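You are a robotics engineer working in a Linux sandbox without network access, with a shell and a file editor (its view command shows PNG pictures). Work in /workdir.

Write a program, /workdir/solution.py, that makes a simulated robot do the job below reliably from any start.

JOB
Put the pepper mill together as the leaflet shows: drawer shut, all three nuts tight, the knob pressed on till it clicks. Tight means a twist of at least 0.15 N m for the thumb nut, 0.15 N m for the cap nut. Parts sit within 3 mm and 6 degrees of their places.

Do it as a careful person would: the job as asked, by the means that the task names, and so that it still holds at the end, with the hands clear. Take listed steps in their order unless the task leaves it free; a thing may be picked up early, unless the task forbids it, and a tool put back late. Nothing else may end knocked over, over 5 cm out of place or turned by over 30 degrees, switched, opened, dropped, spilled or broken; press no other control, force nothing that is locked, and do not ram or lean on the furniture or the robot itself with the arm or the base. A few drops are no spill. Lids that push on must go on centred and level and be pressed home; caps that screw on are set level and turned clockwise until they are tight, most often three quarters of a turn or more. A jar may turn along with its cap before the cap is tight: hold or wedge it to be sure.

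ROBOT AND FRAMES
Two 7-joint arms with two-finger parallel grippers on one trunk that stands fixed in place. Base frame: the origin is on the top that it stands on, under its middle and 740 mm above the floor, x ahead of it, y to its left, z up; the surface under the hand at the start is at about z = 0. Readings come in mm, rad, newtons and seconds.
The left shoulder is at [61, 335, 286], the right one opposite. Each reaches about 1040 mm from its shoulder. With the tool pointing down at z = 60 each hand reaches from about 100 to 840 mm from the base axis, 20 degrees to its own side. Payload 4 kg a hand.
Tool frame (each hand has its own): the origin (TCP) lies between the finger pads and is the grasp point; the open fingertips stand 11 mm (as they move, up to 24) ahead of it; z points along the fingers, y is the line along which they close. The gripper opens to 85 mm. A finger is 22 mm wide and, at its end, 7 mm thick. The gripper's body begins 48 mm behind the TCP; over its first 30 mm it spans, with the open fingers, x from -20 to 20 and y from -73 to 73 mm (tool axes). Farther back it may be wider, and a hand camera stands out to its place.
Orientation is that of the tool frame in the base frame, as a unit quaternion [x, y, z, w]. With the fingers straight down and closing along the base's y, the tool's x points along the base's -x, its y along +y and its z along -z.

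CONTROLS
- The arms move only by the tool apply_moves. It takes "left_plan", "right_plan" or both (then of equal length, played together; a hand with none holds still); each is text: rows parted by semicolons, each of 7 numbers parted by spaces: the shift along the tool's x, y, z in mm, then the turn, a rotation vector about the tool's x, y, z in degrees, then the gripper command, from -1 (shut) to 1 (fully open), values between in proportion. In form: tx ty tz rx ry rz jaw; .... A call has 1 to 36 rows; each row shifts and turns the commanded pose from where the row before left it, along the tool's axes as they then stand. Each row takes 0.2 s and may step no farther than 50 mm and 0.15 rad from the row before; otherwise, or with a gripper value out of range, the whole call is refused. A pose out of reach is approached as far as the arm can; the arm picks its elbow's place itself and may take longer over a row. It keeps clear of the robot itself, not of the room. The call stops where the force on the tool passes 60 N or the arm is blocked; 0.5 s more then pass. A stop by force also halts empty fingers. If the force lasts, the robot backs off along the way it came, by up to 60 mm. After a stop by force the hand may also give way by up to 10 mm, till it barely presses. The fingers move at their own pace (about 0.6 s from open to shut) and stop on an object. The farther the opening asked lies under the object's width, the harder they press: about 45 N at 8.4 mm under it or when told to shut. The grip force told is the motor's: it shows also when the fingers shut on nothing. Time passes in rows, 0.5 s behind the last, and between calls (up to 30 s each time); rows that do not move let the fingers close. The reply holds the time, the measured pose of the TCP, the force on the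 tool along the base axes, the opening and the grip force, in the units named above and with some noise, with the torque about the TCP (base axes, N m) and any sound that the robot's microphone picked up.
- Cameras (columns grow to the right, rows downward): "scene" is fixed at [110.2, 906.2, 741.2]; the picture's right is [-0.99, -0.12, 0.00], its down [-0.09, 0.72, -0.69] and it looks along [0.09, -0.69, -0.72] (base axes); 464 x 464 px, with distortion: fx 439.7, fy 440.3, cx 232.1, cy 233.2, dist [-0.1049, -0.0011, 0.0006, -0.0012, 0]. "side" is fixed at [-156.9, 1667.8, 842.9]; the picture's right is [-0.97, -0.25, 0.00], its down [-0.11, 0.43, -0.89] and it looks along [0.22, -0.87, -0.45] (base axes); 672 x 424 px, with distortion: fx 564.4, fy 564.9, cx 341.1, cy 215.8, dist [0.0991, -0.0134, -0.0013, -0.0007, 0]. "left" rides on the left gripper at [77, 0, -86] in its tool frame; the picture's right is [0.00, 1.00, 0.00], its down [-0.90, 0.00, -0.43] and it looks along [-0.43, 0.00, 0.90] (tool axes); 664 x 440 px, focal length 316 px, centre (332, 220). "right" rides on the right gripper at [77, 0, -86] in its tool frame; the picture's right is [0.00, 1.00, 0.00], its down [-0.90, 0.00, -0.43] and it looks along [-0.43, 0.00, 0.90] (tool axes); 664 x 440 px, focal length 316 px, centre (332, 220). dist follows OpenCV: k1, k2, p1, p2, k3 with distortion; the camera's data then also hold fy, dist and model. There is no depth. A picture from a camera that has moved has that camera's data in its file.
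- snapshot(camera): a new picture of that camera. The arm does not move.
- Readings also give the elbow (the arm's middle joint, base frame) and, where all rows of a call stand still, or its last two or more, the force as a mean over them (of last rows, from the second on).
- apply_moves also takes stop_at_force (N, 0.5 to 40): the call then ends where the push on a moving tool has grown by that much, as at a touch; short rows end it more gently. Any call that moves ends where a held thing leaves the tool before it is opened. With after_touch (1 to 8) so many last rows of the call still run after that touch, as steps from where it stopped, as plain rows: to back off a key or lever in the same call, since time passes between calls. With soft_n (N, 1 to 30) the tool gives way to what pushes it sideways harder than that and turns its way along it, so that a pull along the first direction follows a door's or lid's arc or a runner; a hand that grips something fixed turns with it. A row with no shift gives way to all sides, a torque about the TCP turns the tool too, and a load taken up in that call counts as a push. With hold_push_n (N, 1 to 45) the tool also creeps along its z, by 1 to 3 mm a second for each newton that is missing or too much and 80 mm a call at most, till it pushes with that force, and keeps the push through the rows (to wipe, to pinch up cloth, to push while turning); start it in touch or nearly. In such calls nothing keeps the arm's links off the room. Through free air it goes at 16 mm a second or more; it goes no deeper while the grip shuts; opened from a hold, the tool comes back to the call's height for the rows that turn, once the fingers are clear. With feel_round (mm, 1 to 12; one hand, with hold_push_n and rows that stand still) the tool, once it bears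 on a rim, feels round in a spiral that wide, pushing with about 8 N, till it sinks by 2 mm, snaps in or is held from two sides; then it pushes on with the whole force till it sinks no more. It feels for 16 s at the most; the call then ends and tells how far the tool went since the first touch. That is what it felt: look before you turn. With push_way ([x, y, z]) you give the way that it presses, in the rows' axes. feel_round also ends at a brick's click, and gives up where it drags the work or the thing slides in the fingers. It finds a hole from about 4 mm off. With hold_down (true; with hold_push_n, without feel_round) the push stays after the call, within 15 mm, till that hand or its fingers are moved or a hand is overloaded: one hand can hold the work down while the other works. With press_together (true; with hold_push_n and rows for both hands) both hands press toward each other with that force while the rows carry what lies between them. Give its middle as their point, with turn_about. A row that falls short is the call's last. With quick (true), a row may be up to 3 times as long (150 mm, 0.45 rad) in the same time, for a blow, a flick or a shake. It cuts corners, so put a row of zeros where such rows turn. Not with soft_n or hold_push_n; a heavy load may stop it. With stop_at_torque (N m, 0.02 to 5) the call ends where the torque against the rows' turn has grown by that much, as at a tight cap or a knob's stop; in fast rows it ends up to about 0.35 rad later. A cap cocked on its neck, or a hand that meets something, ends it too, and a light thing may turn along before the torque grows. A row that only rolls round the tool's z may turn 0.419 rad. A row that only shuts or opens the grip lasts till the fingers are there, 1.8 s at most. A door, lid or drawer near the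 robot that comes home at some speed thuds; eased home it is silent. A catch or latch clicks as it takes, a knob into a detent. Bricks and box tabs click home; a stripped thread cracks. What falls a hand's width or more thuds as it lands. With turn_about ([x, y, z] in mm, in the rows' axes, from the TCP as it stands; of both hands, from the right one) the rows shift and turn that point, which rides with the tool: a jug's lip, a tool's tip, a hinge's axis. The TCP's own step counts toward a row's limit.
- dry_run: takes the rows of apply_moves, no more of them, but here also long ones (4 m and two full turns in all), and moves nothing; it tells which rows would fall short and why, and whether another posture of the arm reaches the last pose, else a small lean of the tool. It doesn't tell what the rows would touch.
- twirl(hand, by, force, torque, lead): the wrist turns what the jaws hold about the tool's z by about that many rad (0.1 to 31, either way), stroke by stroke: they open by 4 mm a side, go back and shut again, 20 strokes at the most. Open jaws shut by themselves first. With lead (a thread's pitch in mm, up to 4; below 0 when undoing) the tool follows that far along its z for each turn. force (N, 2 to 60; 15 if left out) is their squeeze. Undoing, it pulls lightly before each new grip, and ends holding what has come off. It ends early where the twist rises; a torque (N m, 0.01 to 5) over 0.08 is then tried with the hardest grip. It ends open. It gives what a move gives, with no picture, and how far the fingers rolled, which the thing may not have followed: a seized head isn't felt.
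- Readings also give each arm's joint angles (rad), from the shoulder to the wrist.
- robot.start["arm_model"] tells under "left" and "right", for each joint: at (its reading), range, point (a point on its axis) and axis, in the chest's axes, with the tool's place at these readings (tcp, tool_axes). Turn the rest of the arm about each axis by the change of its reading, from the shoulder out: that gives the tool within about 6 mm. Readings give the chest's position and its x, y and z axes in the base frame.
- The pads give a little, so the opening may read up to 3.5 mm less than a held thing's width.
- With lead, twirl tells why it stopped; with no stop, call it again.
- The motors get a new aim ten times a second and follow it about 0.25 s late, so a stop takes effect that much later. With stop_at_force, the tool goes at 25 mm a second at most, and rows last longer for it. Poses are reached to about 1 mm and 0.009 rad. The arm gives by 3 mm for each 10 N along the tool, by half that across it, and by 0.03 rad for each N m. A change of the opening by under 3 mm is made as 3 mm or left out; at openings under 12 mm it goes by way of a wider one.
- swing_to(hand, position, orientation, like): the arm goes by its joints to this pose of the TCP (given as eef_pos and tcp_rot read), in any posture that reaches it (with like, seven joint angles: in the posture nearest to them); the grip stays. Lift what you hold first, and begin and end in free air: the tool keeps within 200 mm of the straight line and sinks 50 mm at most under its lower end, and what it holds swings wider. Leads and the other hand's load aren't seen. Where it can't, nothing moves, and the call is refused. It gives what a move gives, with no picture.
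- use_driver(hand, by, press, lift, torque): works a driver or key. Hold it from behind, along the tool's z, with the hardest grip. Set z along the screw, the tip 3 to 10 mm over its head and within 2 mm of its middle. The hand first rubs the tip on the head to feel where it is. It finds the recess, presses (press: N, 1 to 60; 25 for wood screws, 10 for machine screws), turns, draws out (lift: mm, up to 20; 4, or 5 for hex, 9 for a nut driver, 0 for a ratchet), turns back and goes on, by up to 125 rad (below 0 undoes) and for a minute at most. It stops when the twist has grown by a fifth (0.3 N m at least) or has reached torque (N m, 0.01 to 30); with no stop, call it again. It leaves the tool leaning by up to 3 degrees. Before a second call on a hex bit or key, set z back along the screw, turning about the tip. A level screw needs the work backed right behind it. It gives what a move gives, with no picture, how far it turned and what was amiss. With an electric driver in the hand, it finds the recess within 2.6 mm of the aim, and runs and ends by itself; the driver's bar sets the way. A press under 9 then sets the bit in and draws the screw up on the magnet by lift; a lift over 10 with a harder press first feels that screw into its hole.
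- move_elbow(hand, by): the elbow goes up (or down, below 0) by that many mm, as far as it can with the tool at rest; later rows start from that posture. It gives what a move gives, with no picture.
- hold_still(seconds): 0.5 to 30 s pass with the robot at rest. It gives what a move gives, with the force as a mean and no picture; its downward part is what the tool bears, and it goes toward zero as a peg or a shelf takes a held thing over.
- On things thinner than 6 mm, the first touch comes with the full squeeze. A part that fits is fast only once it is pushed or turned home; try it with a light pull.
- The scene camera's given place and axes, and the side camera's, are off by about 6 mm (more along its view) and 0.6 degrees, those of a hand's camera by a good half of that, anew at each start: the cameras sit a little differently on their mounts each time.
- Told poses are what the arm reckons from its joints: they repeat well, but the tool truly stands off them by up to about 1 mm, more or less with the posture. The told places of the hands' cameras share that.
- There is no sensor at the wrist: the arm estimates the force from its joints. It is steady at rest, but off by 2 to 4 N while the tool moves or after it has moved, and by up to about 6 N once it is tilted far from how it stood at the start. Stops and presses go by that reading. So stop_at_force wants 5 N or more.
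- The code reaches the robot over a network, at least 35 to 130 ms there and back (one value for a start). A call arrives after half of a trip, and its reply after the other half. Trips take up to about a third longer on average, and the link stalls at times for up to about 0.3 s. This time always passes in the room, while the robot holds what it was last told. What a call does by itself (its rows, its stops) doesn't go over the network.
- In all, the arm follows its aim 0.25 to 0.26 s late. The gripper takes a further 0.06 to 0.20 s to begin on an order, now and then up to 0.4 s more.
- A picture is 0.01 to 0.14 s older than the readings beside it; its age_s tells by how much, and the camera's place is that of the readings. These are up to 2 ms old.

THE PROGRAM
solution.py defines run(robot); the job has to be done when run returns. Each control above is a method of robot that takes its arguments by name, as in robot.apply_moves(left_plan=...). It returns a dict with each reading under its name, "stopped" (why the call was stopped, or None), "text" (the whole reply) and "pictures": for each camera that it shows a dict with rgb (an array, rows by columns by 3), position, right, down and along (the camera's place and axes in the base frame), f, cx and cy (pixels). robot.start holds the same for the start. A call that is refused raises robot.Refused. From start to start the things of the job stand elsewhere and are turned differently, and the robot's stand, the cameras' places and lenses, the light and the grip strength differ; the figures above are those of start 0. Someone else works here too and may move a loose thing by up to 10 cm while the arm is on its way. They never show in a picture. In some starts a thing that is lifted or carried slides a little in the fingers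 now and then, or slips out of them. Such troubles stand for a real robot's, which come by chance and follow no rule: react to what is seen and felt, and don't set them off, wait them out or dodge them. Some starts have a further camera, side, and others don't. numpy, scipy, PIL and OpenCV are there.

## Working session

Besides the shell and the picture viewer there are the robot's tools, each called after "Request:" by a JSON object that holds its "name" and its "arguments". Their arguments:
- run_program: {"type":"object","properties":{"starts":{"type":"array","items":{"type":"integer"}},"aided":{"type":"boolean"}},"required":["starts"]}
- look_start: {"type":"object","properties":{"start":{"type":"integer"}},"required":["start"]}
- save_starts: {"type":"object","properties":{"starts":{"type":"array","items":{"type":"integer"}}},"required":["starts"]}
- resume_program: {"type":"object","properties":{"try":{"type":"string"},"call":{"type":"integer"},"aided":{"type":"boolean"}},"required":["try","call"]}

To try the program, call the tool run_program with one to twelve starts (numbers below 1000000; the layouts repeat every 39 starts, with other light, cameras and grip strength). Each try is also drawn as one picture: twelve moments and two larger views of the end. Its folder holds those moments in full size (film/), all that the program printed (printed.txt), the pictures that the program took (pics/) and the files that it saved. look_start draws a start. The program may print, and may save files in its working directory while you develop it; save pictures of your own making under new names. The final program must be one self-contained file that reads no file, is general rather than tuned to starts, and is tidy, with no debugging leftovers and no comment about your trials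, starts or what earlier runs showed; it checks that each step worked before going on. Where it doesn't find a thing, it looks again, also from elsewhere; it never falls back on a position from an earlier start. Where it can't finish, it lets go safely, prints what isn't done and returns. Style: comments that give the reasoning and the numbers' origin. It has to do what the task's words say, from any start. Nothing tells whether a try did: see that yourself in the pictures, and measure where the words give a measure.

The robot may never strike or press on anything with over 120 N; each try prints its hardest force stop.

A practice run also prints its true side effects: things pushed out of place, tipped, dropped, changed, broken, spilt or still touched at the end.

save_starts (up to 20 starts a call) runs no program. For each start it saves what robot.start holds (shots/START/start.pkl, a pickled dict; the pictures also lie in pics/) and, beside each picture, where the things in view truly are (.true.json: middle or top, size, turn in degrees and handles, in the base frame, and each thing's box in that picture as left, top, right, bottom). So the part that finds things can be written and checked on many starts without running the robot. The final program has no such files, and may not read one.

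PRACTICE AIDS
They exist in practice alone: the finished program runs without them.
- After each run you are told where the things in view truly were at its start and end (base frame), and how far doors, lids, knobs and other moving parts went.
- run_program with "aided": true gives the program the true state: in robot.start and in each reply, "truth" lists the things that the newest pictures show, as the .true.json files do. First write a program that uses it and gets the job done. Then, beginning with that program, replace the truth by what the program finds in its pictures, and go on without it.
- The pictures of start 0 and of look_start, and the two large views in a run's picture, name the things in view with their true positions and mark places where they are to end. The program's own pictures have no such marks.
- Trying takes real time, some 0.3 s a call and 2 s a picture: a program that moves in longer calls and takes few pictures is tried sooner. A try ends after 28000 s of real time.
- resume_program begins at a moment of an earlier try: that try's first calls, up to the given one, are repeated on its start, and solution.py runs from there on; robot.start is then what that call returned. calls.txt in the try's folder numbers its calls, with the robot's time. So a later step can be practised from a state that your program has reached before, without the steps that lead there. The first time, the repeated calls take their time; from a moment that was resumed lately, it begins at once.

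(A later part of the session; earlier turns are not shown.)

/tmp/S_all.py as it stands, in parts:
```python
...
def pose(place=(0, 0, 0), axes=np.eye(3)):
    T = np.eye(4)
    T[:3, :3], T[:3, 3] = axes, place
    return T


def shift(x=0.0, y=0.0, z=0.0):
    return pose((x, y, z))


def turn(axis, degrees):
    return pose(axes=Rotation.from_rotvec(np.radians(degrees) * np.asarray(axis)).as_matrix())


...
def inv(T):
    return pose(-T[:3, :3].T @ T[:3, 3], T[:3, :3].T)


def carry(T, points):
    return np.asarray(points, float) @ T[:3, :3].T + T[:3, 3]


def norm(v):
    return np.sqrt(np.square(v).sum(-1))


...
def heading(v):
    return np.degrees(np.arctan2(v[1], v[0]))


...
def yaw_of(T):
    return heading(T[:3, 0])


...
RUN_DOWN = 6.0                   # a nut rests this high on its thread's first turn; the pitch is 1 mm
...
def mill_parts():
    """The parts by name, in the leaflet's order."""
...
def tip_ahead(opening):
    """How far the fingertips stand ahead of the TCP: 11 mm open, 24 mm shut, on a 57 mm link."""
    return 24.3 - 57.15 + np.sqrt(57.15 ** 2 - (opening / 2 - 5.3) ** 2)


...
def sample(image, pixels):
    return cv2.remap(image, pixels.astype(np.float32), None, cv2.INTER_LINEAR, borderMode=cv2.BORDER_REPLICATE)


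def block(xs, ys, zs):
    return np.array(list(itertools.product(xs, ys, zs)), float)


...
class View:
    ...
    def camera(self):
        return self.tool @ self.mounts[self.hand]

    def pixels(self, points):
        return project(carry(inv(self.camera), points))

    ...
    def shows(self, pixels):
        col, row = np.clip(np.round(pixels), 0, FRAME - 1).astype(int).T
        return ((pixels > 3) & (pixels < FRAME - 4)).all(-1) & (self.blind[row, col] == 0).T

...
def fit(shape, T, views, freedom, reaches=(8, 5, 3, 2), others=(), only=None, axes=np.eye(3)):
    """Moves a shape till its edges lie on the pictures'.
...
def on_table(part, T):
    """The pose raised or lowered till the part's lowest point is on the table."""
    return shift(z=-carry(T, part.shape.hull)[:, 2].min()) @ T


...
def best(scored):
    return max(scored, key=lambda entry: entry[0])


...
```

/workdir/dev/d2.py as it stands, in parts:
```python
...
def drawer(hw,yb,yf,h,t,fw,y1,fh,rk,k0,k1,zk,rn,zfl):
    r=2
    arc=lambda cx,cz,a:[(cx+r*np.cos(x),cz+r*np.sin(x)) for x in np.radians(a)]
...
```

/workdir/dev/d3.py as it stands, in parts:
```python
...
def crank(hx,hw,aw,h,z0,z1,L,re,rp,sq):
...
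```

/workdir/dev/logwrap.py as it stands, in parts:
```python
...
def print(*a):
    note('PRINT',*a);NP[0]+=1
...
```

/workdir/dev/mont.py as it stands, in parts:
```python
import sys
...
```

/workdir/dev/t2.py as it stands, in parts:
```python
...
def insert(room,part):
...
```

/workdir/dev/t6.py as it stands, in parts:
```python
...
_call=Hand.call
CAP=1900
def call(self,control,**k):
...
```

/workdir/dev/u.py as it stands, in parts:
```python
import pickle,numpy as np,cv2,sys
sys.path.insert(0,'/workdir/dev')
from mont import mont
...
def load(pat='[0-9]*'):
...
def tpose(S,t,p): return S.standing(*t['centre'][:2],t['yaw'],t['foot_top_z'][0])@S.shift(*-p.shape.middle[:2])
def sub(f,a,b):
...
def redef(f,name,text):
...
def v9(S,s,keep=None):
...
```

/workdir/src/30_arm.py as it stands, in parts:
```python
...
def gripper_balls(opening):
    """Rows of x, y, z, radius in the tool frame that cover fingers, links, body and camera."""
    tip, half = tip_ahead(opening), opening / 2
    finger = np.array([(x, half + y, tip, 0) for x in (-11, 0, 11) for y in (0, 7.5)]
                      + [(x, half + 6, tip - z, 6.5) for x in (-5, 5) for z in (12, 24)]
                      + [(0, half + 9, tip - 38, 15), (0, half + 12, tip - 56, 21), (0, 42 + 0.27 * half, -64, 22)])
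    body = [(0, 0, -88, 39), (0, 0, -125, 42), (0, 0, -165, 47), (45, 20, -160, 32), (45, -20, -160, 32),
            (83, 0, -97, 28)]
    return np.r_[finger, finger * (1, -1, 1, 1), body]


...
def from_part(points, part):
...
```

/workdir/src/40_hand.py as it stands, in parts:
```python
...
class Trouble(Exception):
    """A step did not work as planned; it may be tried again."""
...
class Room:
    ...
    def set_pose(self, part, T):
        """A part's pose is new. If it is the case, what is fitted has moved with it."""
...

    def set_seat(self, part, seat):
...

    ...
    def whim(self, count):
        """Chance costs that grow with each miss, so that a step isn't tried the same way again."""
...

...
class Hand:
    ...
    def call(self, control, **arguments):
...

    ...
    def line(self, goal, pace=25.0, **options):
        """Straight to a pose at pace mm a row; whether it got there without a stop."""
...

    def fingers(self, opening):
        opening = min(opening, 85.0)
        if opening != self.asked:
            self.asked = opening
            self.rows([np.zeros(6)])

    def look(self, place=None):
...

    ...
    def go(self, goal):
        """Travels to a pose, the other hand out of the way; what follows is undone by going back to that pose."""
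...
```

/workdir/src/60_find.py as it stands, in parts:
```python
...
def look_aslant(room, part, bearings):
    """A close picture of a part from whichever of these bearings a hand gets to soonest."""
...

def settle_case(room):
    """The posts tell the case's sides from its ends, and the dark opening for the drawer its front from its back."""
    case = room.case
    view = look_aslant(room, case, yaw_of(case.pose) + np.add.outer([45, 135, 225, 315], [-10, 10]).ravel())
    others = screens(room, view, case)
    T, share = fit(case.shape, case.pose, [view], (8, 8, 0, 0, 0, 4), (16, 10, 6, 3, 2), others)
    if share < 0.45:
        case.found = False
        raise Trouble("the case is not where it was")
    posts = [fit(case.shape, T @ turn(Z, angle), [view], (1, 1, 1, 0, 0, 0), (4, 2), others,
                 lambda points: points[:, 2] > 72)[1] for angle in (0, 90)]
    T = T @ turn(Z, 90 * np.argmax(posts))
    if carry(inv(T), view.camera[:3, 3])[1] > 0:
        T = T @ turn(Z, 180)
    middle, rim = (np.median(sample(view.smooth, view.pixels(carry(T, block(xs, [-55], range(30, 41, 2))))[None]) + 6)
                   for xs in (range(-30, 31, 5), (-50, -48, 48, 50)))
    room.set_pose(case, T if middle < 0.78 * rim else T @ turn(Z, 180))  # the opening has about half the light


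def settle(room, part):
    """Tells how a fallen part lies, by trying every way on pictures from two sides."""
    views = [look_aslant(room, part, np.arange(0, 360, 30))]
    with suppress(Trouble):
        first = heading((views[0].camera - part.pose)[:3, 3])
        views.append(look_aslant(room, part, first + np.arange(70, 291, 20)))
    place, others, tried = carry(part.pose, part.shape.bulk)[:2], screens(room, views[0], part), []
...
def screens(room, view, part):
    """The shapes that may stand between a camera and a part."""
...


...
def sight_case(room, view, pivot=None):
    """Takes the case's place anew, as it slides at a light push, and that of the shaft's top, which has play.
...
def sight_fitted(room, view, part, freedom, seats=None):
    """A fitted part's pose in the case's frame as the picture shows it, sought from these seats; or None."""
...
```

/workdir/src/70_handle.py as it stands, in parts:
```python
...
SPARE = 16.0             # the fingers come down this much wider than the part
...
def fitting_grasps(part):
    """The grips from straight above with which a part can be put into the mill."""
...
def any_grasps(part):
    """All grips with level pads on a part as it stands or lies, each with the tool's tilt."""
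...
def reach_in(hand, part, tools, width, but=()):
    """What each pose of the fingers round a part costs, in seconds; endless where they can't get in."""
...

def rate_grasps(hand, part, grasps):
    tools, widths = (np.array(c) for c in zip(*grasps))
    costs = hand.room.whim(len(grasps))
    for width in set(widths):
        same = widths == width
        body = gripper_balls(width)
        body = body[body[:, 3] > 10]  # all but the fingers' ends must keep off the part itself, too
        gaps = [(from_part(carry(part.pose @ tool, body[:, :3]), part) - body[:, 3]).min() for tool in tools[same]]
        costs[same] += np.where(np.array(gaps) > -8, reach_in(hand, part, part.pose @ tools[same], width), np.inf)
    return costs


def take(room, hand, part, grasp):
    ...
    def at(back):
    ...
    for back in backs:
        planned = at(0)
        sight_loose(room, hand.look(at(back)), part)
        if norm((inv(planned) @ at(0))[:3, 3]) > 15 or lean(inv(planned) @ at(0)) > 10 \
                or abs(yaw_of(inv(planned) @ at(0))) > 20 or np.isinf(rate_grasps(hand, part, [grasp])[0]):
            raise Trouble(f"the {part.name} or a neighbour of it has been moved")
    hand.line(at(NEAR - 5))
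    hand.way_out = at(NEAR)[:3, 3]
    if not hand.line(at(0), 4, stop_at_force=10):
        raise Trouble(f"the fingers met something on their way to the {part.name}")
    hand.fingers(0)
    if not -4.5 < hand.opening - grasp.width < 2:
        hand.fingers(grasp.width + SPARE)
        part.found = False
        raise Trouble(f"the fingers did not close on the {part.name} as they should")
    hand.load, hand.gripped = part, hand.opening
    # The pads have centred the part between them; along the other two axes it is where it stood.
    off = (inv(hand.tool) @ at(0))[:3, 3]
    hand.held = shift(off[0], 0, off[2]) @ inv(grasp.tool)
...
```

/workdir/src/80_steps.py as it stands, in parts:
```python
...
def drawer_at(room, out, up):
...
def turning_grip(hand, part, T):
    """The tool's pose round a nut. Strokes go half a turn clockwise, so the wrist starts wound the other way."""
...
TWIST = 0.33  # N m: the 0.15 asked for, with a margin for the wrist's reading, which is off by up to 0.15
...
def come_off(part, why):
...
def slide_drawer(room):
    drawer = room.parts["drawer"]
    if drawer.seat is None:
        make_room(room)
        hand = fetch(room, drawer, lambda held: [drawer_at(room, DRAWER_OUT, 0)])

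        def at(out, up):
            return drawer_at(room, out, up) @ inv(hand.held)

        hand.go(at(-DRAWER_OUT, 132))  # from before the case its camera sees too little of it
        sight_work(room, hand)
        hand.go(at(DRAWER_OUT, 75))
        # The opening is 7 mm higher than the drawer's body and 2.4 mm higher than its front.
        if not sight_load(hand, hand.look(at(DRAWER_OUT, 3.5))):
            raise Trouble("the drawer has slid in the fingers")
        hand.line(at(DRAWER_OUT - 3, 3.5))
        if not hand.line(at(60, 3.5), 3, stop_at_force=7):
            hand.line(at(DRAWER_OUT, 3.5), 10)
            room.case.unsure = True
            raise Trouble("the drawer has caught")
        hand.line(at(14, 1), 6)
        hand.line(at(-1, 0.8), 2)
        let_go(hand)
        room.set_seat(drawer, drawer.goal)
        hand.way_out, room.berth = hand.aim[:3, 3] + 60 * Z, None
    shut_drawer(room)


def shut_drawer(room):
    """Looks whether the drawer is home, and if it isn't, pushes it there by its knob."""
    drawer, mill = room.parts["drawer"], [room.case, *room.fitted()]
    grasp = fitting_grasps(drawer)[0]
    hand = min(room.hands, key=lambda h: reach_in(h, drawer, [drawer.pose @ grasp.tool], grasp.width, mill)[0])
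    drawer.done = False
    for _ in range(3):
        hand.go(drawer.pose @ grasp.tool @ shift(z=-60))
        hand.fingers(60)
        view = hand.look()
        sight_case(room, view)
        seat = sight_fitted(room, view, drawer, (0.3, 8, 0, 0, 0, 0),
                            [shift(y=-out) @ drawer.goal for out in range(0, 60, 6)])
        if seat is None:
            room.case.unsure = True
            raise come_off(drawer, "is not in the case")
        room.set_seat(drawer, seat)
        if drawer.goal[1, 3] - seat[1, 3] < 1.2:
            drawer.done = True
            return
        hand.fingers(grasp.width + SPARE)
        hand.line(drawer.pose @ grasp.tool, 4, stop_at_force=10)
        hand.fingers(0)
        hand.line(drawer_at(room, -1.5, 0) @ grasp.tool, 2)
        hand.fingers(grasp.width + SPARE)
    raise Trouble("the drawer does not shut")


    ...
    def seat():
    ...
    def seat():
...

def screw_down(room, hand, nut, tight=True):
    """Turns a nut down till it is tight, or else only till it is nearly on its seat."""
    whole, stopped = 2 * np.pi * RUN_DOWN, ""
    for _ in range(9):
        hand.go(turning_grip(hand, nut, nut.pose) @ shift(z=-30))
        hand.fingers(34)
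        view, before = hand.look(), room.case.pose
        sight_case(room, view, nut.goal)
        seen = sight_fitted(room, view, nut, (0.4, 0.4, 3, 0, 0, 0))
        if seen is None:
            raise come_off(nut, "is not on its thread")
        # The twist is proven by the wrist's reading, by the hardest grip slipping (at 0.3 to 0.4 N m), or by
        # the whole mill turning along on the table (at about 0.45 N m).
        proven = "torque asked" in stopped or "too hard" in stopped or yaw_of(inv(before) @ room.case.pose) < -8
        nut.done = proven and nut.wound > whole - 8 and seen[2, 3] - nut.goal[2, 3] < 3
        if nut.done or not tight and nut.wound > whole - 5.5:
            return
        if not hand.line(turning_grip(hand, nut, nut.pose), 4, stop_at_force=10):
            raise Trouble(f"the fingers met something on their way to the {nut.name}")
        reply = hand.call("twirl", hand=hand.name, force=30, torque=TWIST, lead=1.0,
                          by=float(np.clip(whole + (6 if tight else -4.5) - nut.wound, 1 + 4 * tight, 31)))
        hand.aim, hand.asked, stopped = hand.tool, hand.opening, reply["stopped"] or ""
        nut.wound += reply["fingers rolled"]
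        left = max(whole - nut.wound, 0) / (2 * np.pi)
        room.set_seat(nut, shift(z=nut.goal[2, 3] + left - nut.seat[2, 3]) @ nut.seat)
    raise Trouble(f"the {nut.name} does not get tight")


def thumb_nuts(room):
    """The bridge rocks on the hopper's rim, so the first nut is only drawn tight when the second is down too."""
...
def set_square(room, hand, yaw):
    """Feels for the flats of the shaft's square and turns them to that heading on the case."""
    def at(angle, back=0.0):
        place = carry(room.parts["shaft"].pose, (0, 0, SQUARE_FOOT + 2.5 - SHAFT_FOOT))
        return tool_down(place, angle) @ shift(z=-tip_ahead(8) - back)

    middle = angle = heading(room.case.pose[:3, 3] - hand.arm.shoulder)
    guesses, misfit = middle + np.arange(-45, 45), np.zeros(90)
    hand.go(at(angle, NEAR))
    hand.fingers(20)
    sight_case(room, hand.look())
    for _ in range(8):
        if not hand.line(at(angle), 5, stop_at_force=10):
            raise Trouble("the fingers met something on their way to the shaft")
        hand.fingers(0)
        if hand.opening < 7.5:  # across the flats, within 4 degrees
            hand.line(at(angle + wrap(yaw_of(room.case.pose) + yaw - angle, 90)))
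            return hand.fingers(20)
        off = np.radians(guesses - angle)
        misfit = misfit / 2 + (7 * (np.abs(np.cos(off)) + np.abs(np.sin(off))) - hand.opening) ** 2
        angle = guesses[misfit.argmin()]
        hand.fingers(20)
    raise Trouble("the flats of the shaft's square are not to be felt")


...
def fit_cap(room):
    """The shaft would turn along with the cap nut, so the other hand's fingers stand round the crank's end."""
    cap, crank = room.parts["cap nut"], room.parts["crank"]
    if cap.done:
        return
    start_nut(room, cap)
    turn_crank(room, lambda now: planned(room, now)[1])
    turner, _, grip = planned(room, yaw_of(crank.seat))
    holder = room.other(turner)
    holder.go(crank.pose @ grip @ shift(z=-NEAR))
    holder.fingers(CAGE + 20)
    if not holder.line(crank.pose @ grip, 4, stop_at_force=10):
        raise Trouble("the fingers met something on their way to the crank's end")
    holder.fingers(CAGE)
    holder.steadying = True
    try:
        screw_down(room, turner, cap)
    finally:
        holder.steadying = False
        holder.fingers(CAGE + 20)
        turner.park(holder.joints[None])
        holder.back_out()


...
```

```bash
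cd /workdir; cat > /tmp/e.py <<'E'
import sys; sys.path.insert(0,'/workdir/dev')
from u import *
redef('src/60_find.py','settle_case','''
def settle_case(room):
    """The posts tell the case's sides from its ends, and the dark opening for the drawer its front from its back."""
    case = room.case
    for _ in range(3):
        view = look_aslant(room, case, yaw_of(case.pose) + np.add.outer([90, 270], [-28, -12, 12, 28]).ravel())
        others = screens(room, view, case)
        share, T = best(fit(case.shape, case.pose @ turn(Z, angle), [view], (8, 8, 0, 0, 0, 4), (16, 10, 6, 3, 2),
                            others)[::-1] for angle in range(0, 360, 90))
        if share < 0.45:
            case.found = False
            raise Trouble("the case is not where it was")
        posts = [fit(case.shape, T @ turn(Z, angle), [view], (1, 1, 1, 0, 0, 0), (4, 2), others,
                     lambda points: points[:, 2] > 72)[1] for angle in (0, 90)]
        T = T @ turn(Z, 90 * np.argmax(posts))
        _, y, z = carry(inv(T), view.camera[:3, 3])
        T = T @ turn(Z, 180 * (y > 0))
        rows = [[np.median(sample(view.smooth, view.pixels(carry(T, block(xs, [-55], [level])))[None]) + 6)
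                 for xs in (range(-30, 31, 5), (-50, -48, 48, 50))] for level in range(30, 43, 2)]
        dark = min(middle / rim for middle, rim in rows) < 0.75  # the opening has about half the light
        room.set_pose(case, T if dark else T @ turn(Z, 180))
        if heading((abs(y) - 55, z - 25)) < 73:  # seen more steeply, it hides under the overhanging top
            return
    raise Trouble("the case's front is not to be told from its back")
''')
sub('src/30_arm.py','''(0, 42 + 0.27 * half, -64, 22)])''','''(0, 42 + 0.27 * half, -64, 22)]
                      + list(np.linspace((0, half + 24, tip - 46, 8), (0, 56 + 0.27 * half, -64, 8), 4)[:3]))''')
sub('src/70_handle.py','''        body = body[body[:, 3] > 10]  # all but the fingers' ends must keep off the part itself, too
        gaps = [(from_part(carry(part.pose @ tool, body[:, :3]), part) - body[:, 3]).min() for tool in tools[same]]
        costs[same] += np.where(np.array(gaps) > -8, reach_in(hand, part, part.pose @ tools[same], width), np.inf)
''','''        costs[same] += reach_in(hand, part, part.pose @ tools[same], width)
''')
sub('src/70_handle.py','''        body = gripper_balls(width)
''','')
sub('src/70_handle.py','''    costs = hand.room.whim(len(grasps))
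''','''    costs = np.where([fits_round(part, grasp) for grasp in grasps], hand.room.whim(len(grasps)), np.inf)
''')
sub('src/70_handle.py','''def rate_grasps(''','''def fits_round(part, grasp):
    """Whether the part itself leaves room for the open fingers on their way in, and for the hand behind them."""
    points, tip = carry(inv(grasp.tool), part.shape.samples[:, 0]), tip_ahead(grasp.width)
    aside, out, back = np.abs(points[:, 0]), np.abs(points[:, 1]) - grasp.width / 2, tip - points[:, 2]
    under_fingers = (aside < 10.5) & (out > SPARE / 2 - 3) & (out < SPARE / 2 + 8) & (back > 0)
    return not (under_fingers | (aside < 20) & (out < 35) & (back > 62) | (aside < 40) & (back > 80)).any()


def rate_grasps(''')
sub('src/80_steps.py','''        hand.line(at(14, 1), 6)
        hand.line(at(-1, 0.8), 2)''','''        hand.line(at(14, 0.3), 6)
        hand.line(at(-1, 0), 2)''')
sub('src/80_steps.py','''        # The opening is 7 mm higher than the drawer's body and 2.4 mm higher than its front.''','''        # The opening is 7 mm higher than the drawer's body, but its front only just passes under the top.''')
sub('src/80_steps.py','''        hand.line(drawer.pose @ grasp.tool, 4, stop_at_force=10)
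        hand.fingers(0)
        hand.line(drawer_at(room, -1.5, 0) @ grasp.tool, 2)
        hand.fingers(grasp.width + SPARE)
''','''        hand.line(drawer.pose @ grasp.tool @ shift(z=-55))
        hand.reach(drawer.pose @ grasp.tool, "the drawer's knob")
        hand.fingers(0)
        hand.line(drawer_at(room, -1.5, 0) @ grasp.tool, 2)
        hand.fingers(grasp.width + SPARE)
        room.set_seat(drawer, drawer.goal)
        hand.way_out = hand.aim[:3, 3] + 60 * Z
''')
sub('src/40_hand.py','''    def fingers(self, opening):''','''    def reach(self, goal, what):
        """Brings the open fingers round a thing, slowly enough to stop at a light touch."""
        if not self.line(goal, 4, stop_at_force=10):
            raise Trouble(f"the fingers met something on their way to {what}")

    def fingers(self, opening):''')
sub('src/70_handle.py','''    if not hand.line(at(0), 4, stop_at_force=10):
        raise Trouble(f"the fingers met something on their way to the {part.name}")
''','''    hand.reach(at(0), f"the {part.name}")
''')
sub('src/80_steps.py','''        if not hand.line(at(angle), 5, stop_at_force=10):
            raise Trouble("the fingers met something on their way to the shaft")
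''','''        hand.reach(at(angle), "the shaft")
''')
sub('src/80_steps.py','''    if not holder.line(crank.pose @ grip, 4, stop_at_force=10):
        raise Trouble("the fingers met something on their way to the crank's end")
''','''    holder.reach(crank.pose @ grip, "the crank's end")
''')
redef('src/80_steps.py','screw_down','''
def screw_down(room, hand, nut, tight=True):
    """Turns a nut down till it is tight, or else only till it is nearly on its seat."""
    whole, stopped = 2 * np.pi * RUN_DOWN, ""
    for _ in range(12):
        hand.go(turning_grip(hand, nut, nut.pose) @ shift(z=-30))
        hand.fingers(34)
        view, before = hand.look(), room.case.pose
        sight_case(room, view, nut.goal)
        seen = sight_fitted(room, view, nut, (0.4, 0.4, 3, 0, 0, 0))
        if seen is None:
            raise come_off(nut, "is not on its thread")
        # The twist is proven by the wrist's reading, by the whole mill turning along on the table (at about
        # 0.45 N m) or by the hardest grip slipping (at 0.3 to 0.4 N m). Even if the wrist doesn't feel that,
        # it must have slipped once the fingers have rolled four turns more than the thread is long.
        felt = "torque asked" in stopped or "too hard" in stopped or yaw_of(inv(before) @ room.case.pose) < -8
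        nut.done = seen[2, 3] - nut.goal[2, 3] < 3 and nut.wound > whole + (-3 if felt else 25)
        to_run = whole + (4 if tight else -4.5) - nut.wound
        if nut.done or not tight and to_run < 1:
            return
        # While the nut runs freely, a lighter grip drags the case about less.
        force, by = (30, min(to_run, 31)) if to_run > 1 else (60, 5.5)
        reply = hand.call("twirl", hand=hand.name, by=float(by), force=force, torque=TWIST, lead=1.0)
        hand.aim, hand.asked, stopped = hand.tool, hand.opening, reply["stopped"] or ""
        nut.wound += reply["fingers rolled"]
        left = max(whole - nut.wound, 0) / (2 * np.pi)
        room.set_seat(nut, shift(z=nut.goal[2, 3] + left - nut.seat[2, 3]) @ nut.seat)
    raise Trouble(f"the {nut.name} does not get tight")
''')
E
python3 /tmp/e.py; cat > /tmp/a.py <<'E'
import sys,glob,os; sys.path.insert(0,'/workdir/dev')
from u import *
S=load();P=S.mill_parts()
for p in P.values():
    print(p.name,'fit',sum(S.fits_round(p,g) for g in S.fitting_grasps(p)),'/',len(S.fitting_grasps(p)),end=' ')
    for r in p.rests:
        p.pose=S.on_table(p,S.turn(r.axis,r.tipped));G=list(S.any_grasps(p));d={}
        for g,t in G:
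            low=(S.carry(p.pose@g.tool,S.gripper_balls(g.width+16)[:,:3])[:,2]-S.gripper_balls(g.width+16)[:,3]).min()
            if S.fits_round(p,g) and low>.5: d.setdefault(g.width,set()).add(t)
        print('\n    ',r.tipped,r.back,{k:sorted(v) for k,v in d.items()},end='')
    print()
case=P['case'];R={0:[],180:[]}
def allv():
    for d in sorted(glob.glob('/workdir/runs/0[01][90]_start*')): yield from v9(S,os.path.basename(d),lambda P:P['parts']['drawer'][2] is None and not P['loads'])
for v in allv():
    t=[t for t in v.P['truth'] or [] if t['name']=='mill case']
    if not t: continue
    T0=tpose(S,t[0],case);eye=v.camera[:3,3]
    for a in (0,180):
        T=T0@S.turn(S.Z,a);e=S.carry(S.inv(T),eye)-(0,-55,25)
        if S.heading((-e[1],e[2]))>74.5 or S.norm(e)>420 or abs(e[0])>-e[1]*1.5: continue
        if not v.shows(v.pixels(S.carry(T,S.block((-55,0,55),[-55],(10,45))))).all(): continue
        T1,sh=S.fit(case.shape,T0,[v],(5,5,0,0,0,3));T=T1@S.turn(S.Z,a)
        rows = [[np.median(S.sample(v.smooth, v.pixels(S.carry(T, S.block(xs, [-55], [level])))[None]) + 6) for xs in (range(-30, 31, 5), (-50, -48, 48, 50))] for level in range(30, 43, 2)]
        R[a].append(round(float(min(m/r for m,r in rows)),2))
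print({k:sorted(v) for k,v in R.items()})
E
python3 /tmp/a.py
```

```text
case fit 2 / 2 
     0 0 {41.8: [-15, 0, 15], 6: [-40, -30, -15, 0, 15, 30, 45, 60, 70]}
drawer fit 1 / 1 
     0 0 {17.2: [-40, -30, -15, 0, 15, 30, 45, 60, 70], 5.4: [-40, -30, -15, 0, 15, 30, 45, 60, 70]}
     85 85 {35.2: [-40, -30, -15, 0, 15, 30, 45, 60, 70], 17.2: [-40, -30, -15, 0, 15, 30, 45, 60, 70]}
     85 85 {35.2: [-40, -30, -15, 0, 15, 30, 45, 60, 70], 17.2: [-40, -30, -15, 0, 15, 30, 45, 60, 70]}
ring burr fit 24 / 24 
     0 0 {40: [-40, -30, -15, 0, 15, 30, 45, 60, 70]}
     90 90 {40: [-40, -30, -15, 0, 15, 30, 45, 60, 70]}
     180 90 {40: [-40, -30, -15, 0, 15, 30, 45, 60, 70]}
shaft fit 24 / 24 
     0 0 {10: [-40, -30, -15, 0, 15, 30, 45, 60, 70]}
     97 97 {10: [-40, -30, -15, 0, 15, 30, 45, 60, 70]}
hopper fit 24 / 24 
     0 0 {72: [-40, -30, -15, 0, 15, 30, 45, 60, 70]}
     68 68 {72: [-40, -30, -15, 0, 15, 30, 45, 60, 70], 49: [-40, -30, -15, 0, 15, 30, 45, 60, 70]}
     180 112 {72: [-40, -30, -15, 0, 15, 30, 45], 49: [-40, -30, -15, 0, 15, 30, 45, 60, 70]}
bridge fit 2 / 2 
     0 0 {22: [-40, -30, -15, 0, 15, 30, 45, 60, 70]}
     90 45 {10: [-40, -30, -15, 0, 15, 30, 45, 60, 70]}
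thumb nut 1 fit 24 / 24 
     0 0 {21.8: [-40, -30, -15, 0, 15, 30, 45, 60, 70]}
     90 90 {21.8: [-40, -30, -15, 0, 15, 30, 45, 60, 70]}
     180 90 {21.8: [-40, -30, -15, 0, 15, 30, 45, 60, 70]}
thumb nut 2 fit 24 / 24 
     0 0 {21.8: [-40, -30, -15, 0, 15, 30, 45, 60, 70]}
     90 90 {21.8: [-40, -30, -15, 0, 15, 30, 45, 60, 70]}
     180 90 {21.8: [-40, -30, -15, 0, 15, 30, 45, 60, 70]}
spacer fit 24 / 24 
     0 0 {17.8: [-40, -30, -15, 0, 15, 30, 45, 60, 70]}
     90 90 {17.8: [-40, -30, -15, 0, 15, 30, 45, 60, 70]}
crank fit 2 / 2 
     0 0 {22: [-40, -30, -15, 0, 15, 30, 45, 60, 70], 14: [-40, -30, -15, 0, 15, 30, 45, 60, 70], 6: [-40, -30, -15, 0, 15, 30, 45, 60, 70]}
     90 45 {9: [-40, -30, -15, 0, 15, 30, 45, 60, 70], 6: [-30, -15, 15, 30, 60, 70]}
     90 45 {9: [-40, -30, -15, 0, 15, 30, 45, 60, 70], 6: [-30, -15, 15, 30, 60, 70]}
     169 98 {22: [-40, -30, -15, 0, 15, 30, 45, 60, 70], 14: [-40, -30, -15, 0, 15, 30, 45, 60, 70]}
cap nut fit 24 / 24 
     0 0 {21.8: [-40, -30, -15, 0, 15, 30, 45, 60, 70]}
     46 46 {21.8: [-40, -30, -15, 0, 15, 30, 45, 60, 70]}
     90 90 {21.8: [-40, -30, -15, 0, 15, 30, 45, 60, 70]}
     118 28 {21.8: [-40, -30, -15, 0, 15, 30, 45, 60, 70]}
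     180 90 {21.8: [-40, -30, -15, 0, 15, 30, 45, 60, 70]}
knob fit 24 / 24 
     0 0 {26: [-40, -30, -15, 0, 15, 30, 45, 60, 70]}
     67 67 {26: [-40, -30, -15, 0, 15, 30, 45, 60, 70]}
     90 90 {26: [-40, -30, -15, 0, 15, 30, 45, 60, 70]}
     136 46 {26: [-40, -30, -15, 0, 15, 30, 45, 60, 70]}
     180 90 {26: [-40, -30, -15, 0, 15, 30, 45, 60, 70]}
{0: [0.27, 0.38, 0.42, 0.44, 0.44, 0.46, 0.47, 0.52], 180: [0.91, 0.93, 0.94, 0.94, 0.95, 0.95, 0.96, 0.96, 0.97, 0.97, 0.98, 1.02, 1.02, 1.89]}
```

```bash
cd /workdir; cat > /tmp/e.py <<'E'
import sys; sys.path.insert(0,'/workdir/dev')
from u import *
sub('src/80_steps.py','''        # While the nut runs freely''','''        hand.reach(turning_grip(hand, nut, nut.pose), f"the {nut.name}")
        # While the nut runs freely''')
sub('dev/t6.py','CAP=1900','CAP=2200')
E
python3 /tmp/e.py; cat dev/fake.py | head -90; cat dev/fakeall.sh
```

```text
# kinematic stand-in for the robot with a toy world, to catch plain errors before a real try
import sys,os,pickle,time,traceback,numpy as np
sys.path.insert(0,'/workdir/dev')
from u import *
S=load();
NM={'case':'mill case','drawer':'mill drawer','shaft':'burr shaft','bridge':'bridge bar','spacer':'spacer sleeve','knob':'wooden knob'}
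class Fake:
    class Refused(Exception): pass
    def __init__(s,k,events=()):
        s.start=start(k);s.st=dict(s.start);s.st['stopped']=None;s.tr=truth(k);s.log=[];s.n=0;s.events=list(events);s.rng=np.random.default_rng(k)
        s.arm={h:S.Arm(s.start['arm_model'][h],np.array(s.start['chest position'])) for h in S.HANDS}
        s.room=S.Room(s);s.W={};s.hold={h:None for h in S.HANDS};s.snaps=0;s.worst=(99,)
        for p in s.room.parts.values():
            t=[t for t in s.tr if t['name']==NM.get(p.name,p.name.rstrip(' 12'))][p.name.endswith('2')]
            s.W[p]=S.standing(*t['centre'][:2],t['yaw'])@S.shift(*-p.shape.middle[:2])
        t=[t for t in s.tr if t['name']=='leaflet'][0];s.leaflet=S.standing(*t['centre'][:2],t['yaw']+90)@S.shift(-96.5)
        s.Tt={h:S.pose(s.st[h+'_eef_pos'],S.Rotation.from_quat(s.st[h+'_tcp_rot']).as_matrix()) for h in S.HANDS}
    def set(s,h,T,dt,q=None):
        s.st=dict(s.st);s.Tt[h]=T;s.st[h+'_eef_pos']=T[:3,3].round(1).tolist();s.st[h+'_tcp_rot']=S.Rotation.from_matrix(T[:3,:3]).as_quat()
        if q is None:
            q=np.array(s.st[h+'_joint angles'],float)
            for i in range(3):
                P,A,N=(c[0] for c in s.arm[h].chain(q[None]));J=np.c_[np.cross(A,N[:3,3]-P),300*A].T
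                q=q+np.linalg.pinv(J)@np.r_[T[:3,3]-N[:3,3],300*S.Rotation.from_matrix(T[:3,:3]@N[:3,:3].T).as_rotvec()]
        s.st[h+'_joint angles']=q;s.st['time_s']+=dt;s.st['text']='';s.st['stopped']=None
        c,r=s.arm[h].balls(np.array(q)[None],S.gripper_balls(s.st[h+'_width']));g=(S.from_leaflet(c,s.leaflet)-r).min()
        if g<s.worst[0]: s.worst=(round(g),s.n)
        if s.hold[h]: s.W[s.hold[h][0]]=T@s.hold[h][1]
        return s.st
    def swing_to(s,hand,position,orientation,like):
        s.n+=1
        s.set(hand,S.pose(position,S.Rotation.from_quat(orientation).as_matrix()),.8+2.9*np.abs(np.array(like)-s.st[hand+'_joint angles']).max(),like)
        for e in s.events[:]:
            if e(s,hand): s.events.remove(e)
        return s.st
    def apply_moves(s,**k):
        s.n+=1;h='left' if 'left_plan' in k else 'right';T=s.Tt[h];rows=[np.array(r.split(),float) for r in k[h+'_plan'].split(';')];s.st['time_s']+=.65
        for r in rows:
            assert S.norm(r[:3])<=50 and S.norm(r[3:6])<=8.6
            T=T@S.nudge(np.r_[r[:3],np.radians(r[3:6])]);s.set(h,T,.2)
            if s.hold[h] and 'stop_at_force' in k and r[2]>.5:
                p=s.hold[h][0];rel=S.inv(s.W[s.room.case])@s.W[p];z=p.goal[2,3]+6*('nut' in p.name) if S.norm(rel[:2,3])<72 and p.name!='case' else S.on_table(p,s.W[p])[2,3]
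                if s.W[p][2,3]<=z: T=S.shift(z=z-s.W[p][2,3])@T;s.set(h,T,0);s.st['stopped']='force';break
        w=(r[6]+1)*42.5
        if k.get('stop_at_force',0)>20: s.st['text']='heard: snap'
        if s.hold[h] and w>s.st[h+'_width']+1:
            p=s.hold[h][0];s.hold[h]=None
            if S.carry(s.W[p],p.shape.hull)[:,2].min()<4 and 10<S.lean(s.W[p])<80 and not any(abs(r.tipped-S.lean(s.W[p]))<3 for r in p.rests): s.W[p]=S.standing(*s.W[p][:2,3],S.yaw_of(s.W[p]))
        if s.hold[h]: return s.st
        if w<s.st[h+'_width']-1 and (w<1 or abs(w-18)<.1):
            c=S.carry(T,(0,0,17));best=min(((S.norm(S.carry(s.W[p],o.point)-c)+(0 if o.across is None else 20-20*abs(T[:3,1]@s.W[p][:3,:3]@o.across)),o.width,p) for p in s.W for o in p.holds),key=lambda x:x[0])
            sh=s.room.parts['shaft']
            if S.norm(S.carry(s.W[sh],(0,0,80))-c)<3 and s.room.parts['crank'].seat is None:
                a=np.radians(S.yaw_of(T)-S.yaw_of(s.W[sh]));best=(0,7*(abs(np.cos(a))+abs(np.sin(a))),sh)
            if best[0]<14: w=best[1];s.hold[h]=(best[2],S.inv(T)@s.W[best[2]]);s.log.append(best[2].name[:4]+h[0].upper()+(str(round(180-S.lean(T))) if S.lean(T)<175 else ''))
        s.st['time_s']+=.4*(abs(w-s.st[h+'_width'])>1);s.st[h+'_width']=w;return s.st
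    def twirl(s,hand,by,**k):
        s.n+=1;p=min((p for p in s.W if 'nut' in p.name),key=lambda p:S.norm(s.W[p][:3,3]-s.Tt[hand][:3,3]))
        left=s.W[p][2,3]-p.goal[2,3];d=min(by/6.283,2.2,left);s.W[p]=S.shift(z=-d)@s.W[p];s.set(hand,S.shift(z=-d)@s.Tt[hand],27*d+5)
        s.st['stopped']='the twist at the wrist rose to the torque asked for' if d==left else None;s.st['fingers rolled']=d*6.283;s.st[hand+'_width']=33;return s.st
    def hold_still(s,seconds): return s.st
    def snapshot(s,camera):
        s.snaps+=1;return dict(pictures={camera:dict(rgb=np.zeros((44,66,3),np.uint8))})
F=[None]
def fit(shape,T,views,freedom,reaches=None,others=(),only=None,axes=None):
    f=F[0];p=min((p for p in f.W if p.shape is shape),key=lambda p:S.norm(f.W[p][:3,3]-T[:3,3]));W=f.W[p]
    if p.symmetry==0: W=W@S.turn(S.Z,S.yaw_of(S.inv(W)@T))
    if p.symmetry==180 and abs(S.yaw_of(S.inv(W)@T))>90: W=W@S.turn(S.Z,180)
    return (W,.9) if S.norm(W[:3,3]-T[:3,3])<12 and abs(S.yaw_of(S.inv(W)@T))<12 else (T,.1)
def spot(room,view):
    f=F[0]
    for p in [p for p in room.parts.values() if p.seat is None and all(h.load is not p for h in room.hands)]:
        c=S.carry(f.W[p],p.shape.middle)[None];e=view.camera[:3,3]
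        if view.shows(view.pixels(c))[0] and S.norm(c-e)[0]<620 and room.from_furniture(np.linspace(c[0],e,20)[1:]).min()>0 and (not p.found or S.norm(p.pose[:3,3]-f.W[p][:3,3])>5): p.pose,p.found=f.W[p],True
def settle_case(room): S.look_aslant(room,room.case,S.yaw_of(room.case.pose)+np.add.outer([45,135,225,315],[-10,10]).ravel());room.case.pose=F[0].W[room.case]
S.settle_case=settle_case;S.table_tone=lambda v:0
S.fit=fit;S.spot=spot;S.find_leaflet=lambda room,views:F[0].leaflet;S.fit_mount=lambda sh,T,v,r:(F[0].W[F[0].room.case],[1]*4)
def go(k,events=()):
    F[0]=f=Fake(k,events);t0=time.process_time();S.print=lambda *a:f.log.append('['+' '.join(map(str,a))+']')
    R=S.Room;S.Room=lambda r:f.room
    try: S.run(f)
    except Exception: traceback.print_exc()
    S.Room=R;C=f.W[f.room.case]
    err=max(S.norm((S.inv(C@p.goal)@f.W[p])[:3,3]) for p in f.W)
    print(k,'err %.1f'%err,'t%d'%f.st['time_s'],'calls',f.n,'snaps',f.snaps,'cpu %d'%(time.process_time()-t0),'wall',f.worst,' '.join(f.log)[:700],flush=True);return f
if __name__=='__main__':
    for k in sys.argv[1:]: go(int(k))
export OMP_NUM_THREADS=1 OPENBLAS_NUM_THREADS=1
F=${1:-dev/fake.py}
python $F $(seq 0 19) > /tmp/fa.txt 2>&1 & python $F $(seq 20 38) > /tmp/fb.txt 2>&1; wait
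cat /tmp/fa.txt /tmp/fb.txt | python -c "
import sys,re
for l in sys.stdin:
    l=re.sub(r'(\[[^\]]*\] )\1+',r'\1x ',l.rstrip());l=re.sub(r'(shaf. ){2,}','sq ',l);l=re.sub(r'calls \d+ ','',l);print(l[:260])"
```

```bash
cd /workdir; grep -n "hand.reach\|holder.reach" src/*.py; grep -n CAP= dev/t6.py; sed -i 's/np.add.outer(\[45,135,225,315\],\[-10,10\])/np.add.outer([90,270],[-28,-12,12,28])/' dev/fake.py; timeout 560 bash dev/fakeall.sh > /tmp/fall.txt; wc -l /tmp/fall.txt; grep -E '\[|Error|Traceback' /tmp/fall.txt | cut -c1-250; awk '{printf "%s:%s ", $1,$3}' /tmp/fall.txt
```

```text
src/70_handle.py:78:    hand.reach(at(0), f"the {part.name}")
src/70_handle.py:209:            raise Trouble(f"no hand reaches the place of the {part.name}")
src/80_steps.py:207:        hand.reach(drawer.pose @ grasp.tool, "the drawer's knob")
src/80_steps.py:315:        hand.reach(turning_grip(hand, nut, nut.pose), f"the {nut.name}")
src/80_steps.py:350:        hand.reach(at(angle), "the shaft")
src/80_steps.py:413:    holder.reach(crank.pose @ grip, "the crank's end")
44:CAP=2200
39 /tmp/fall.txt
0:1.0 1:1.0 2:1.0 3:1.0 4:1.0 5:1.0 6:1.0 7:1.0 8:1.0 9:1.0 10:1.0 11:1.0 12:1.0 13:1.0 14:1.0 15:1.0 16:1.0 17:1.0 18:1.0 19:1.0 20:1.0 21:1.0 22:1.0 23:1.0 24:1.0 25:1.0 26:1.0 27:1.0 28:1.0 29:1.0 30:1.0 31:1.0 32:1.0 33:1.0 34:1.0 35:1.0 36:1.0 37:1.0 38:1.0 
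```

```bash
cd /workdir; cat src/*.py dev/logwrap.py dev/t6.py > solution.py; python3 -c "import ast;ast.parse(open('solution.py').read())"
```

```text
(no output)
```

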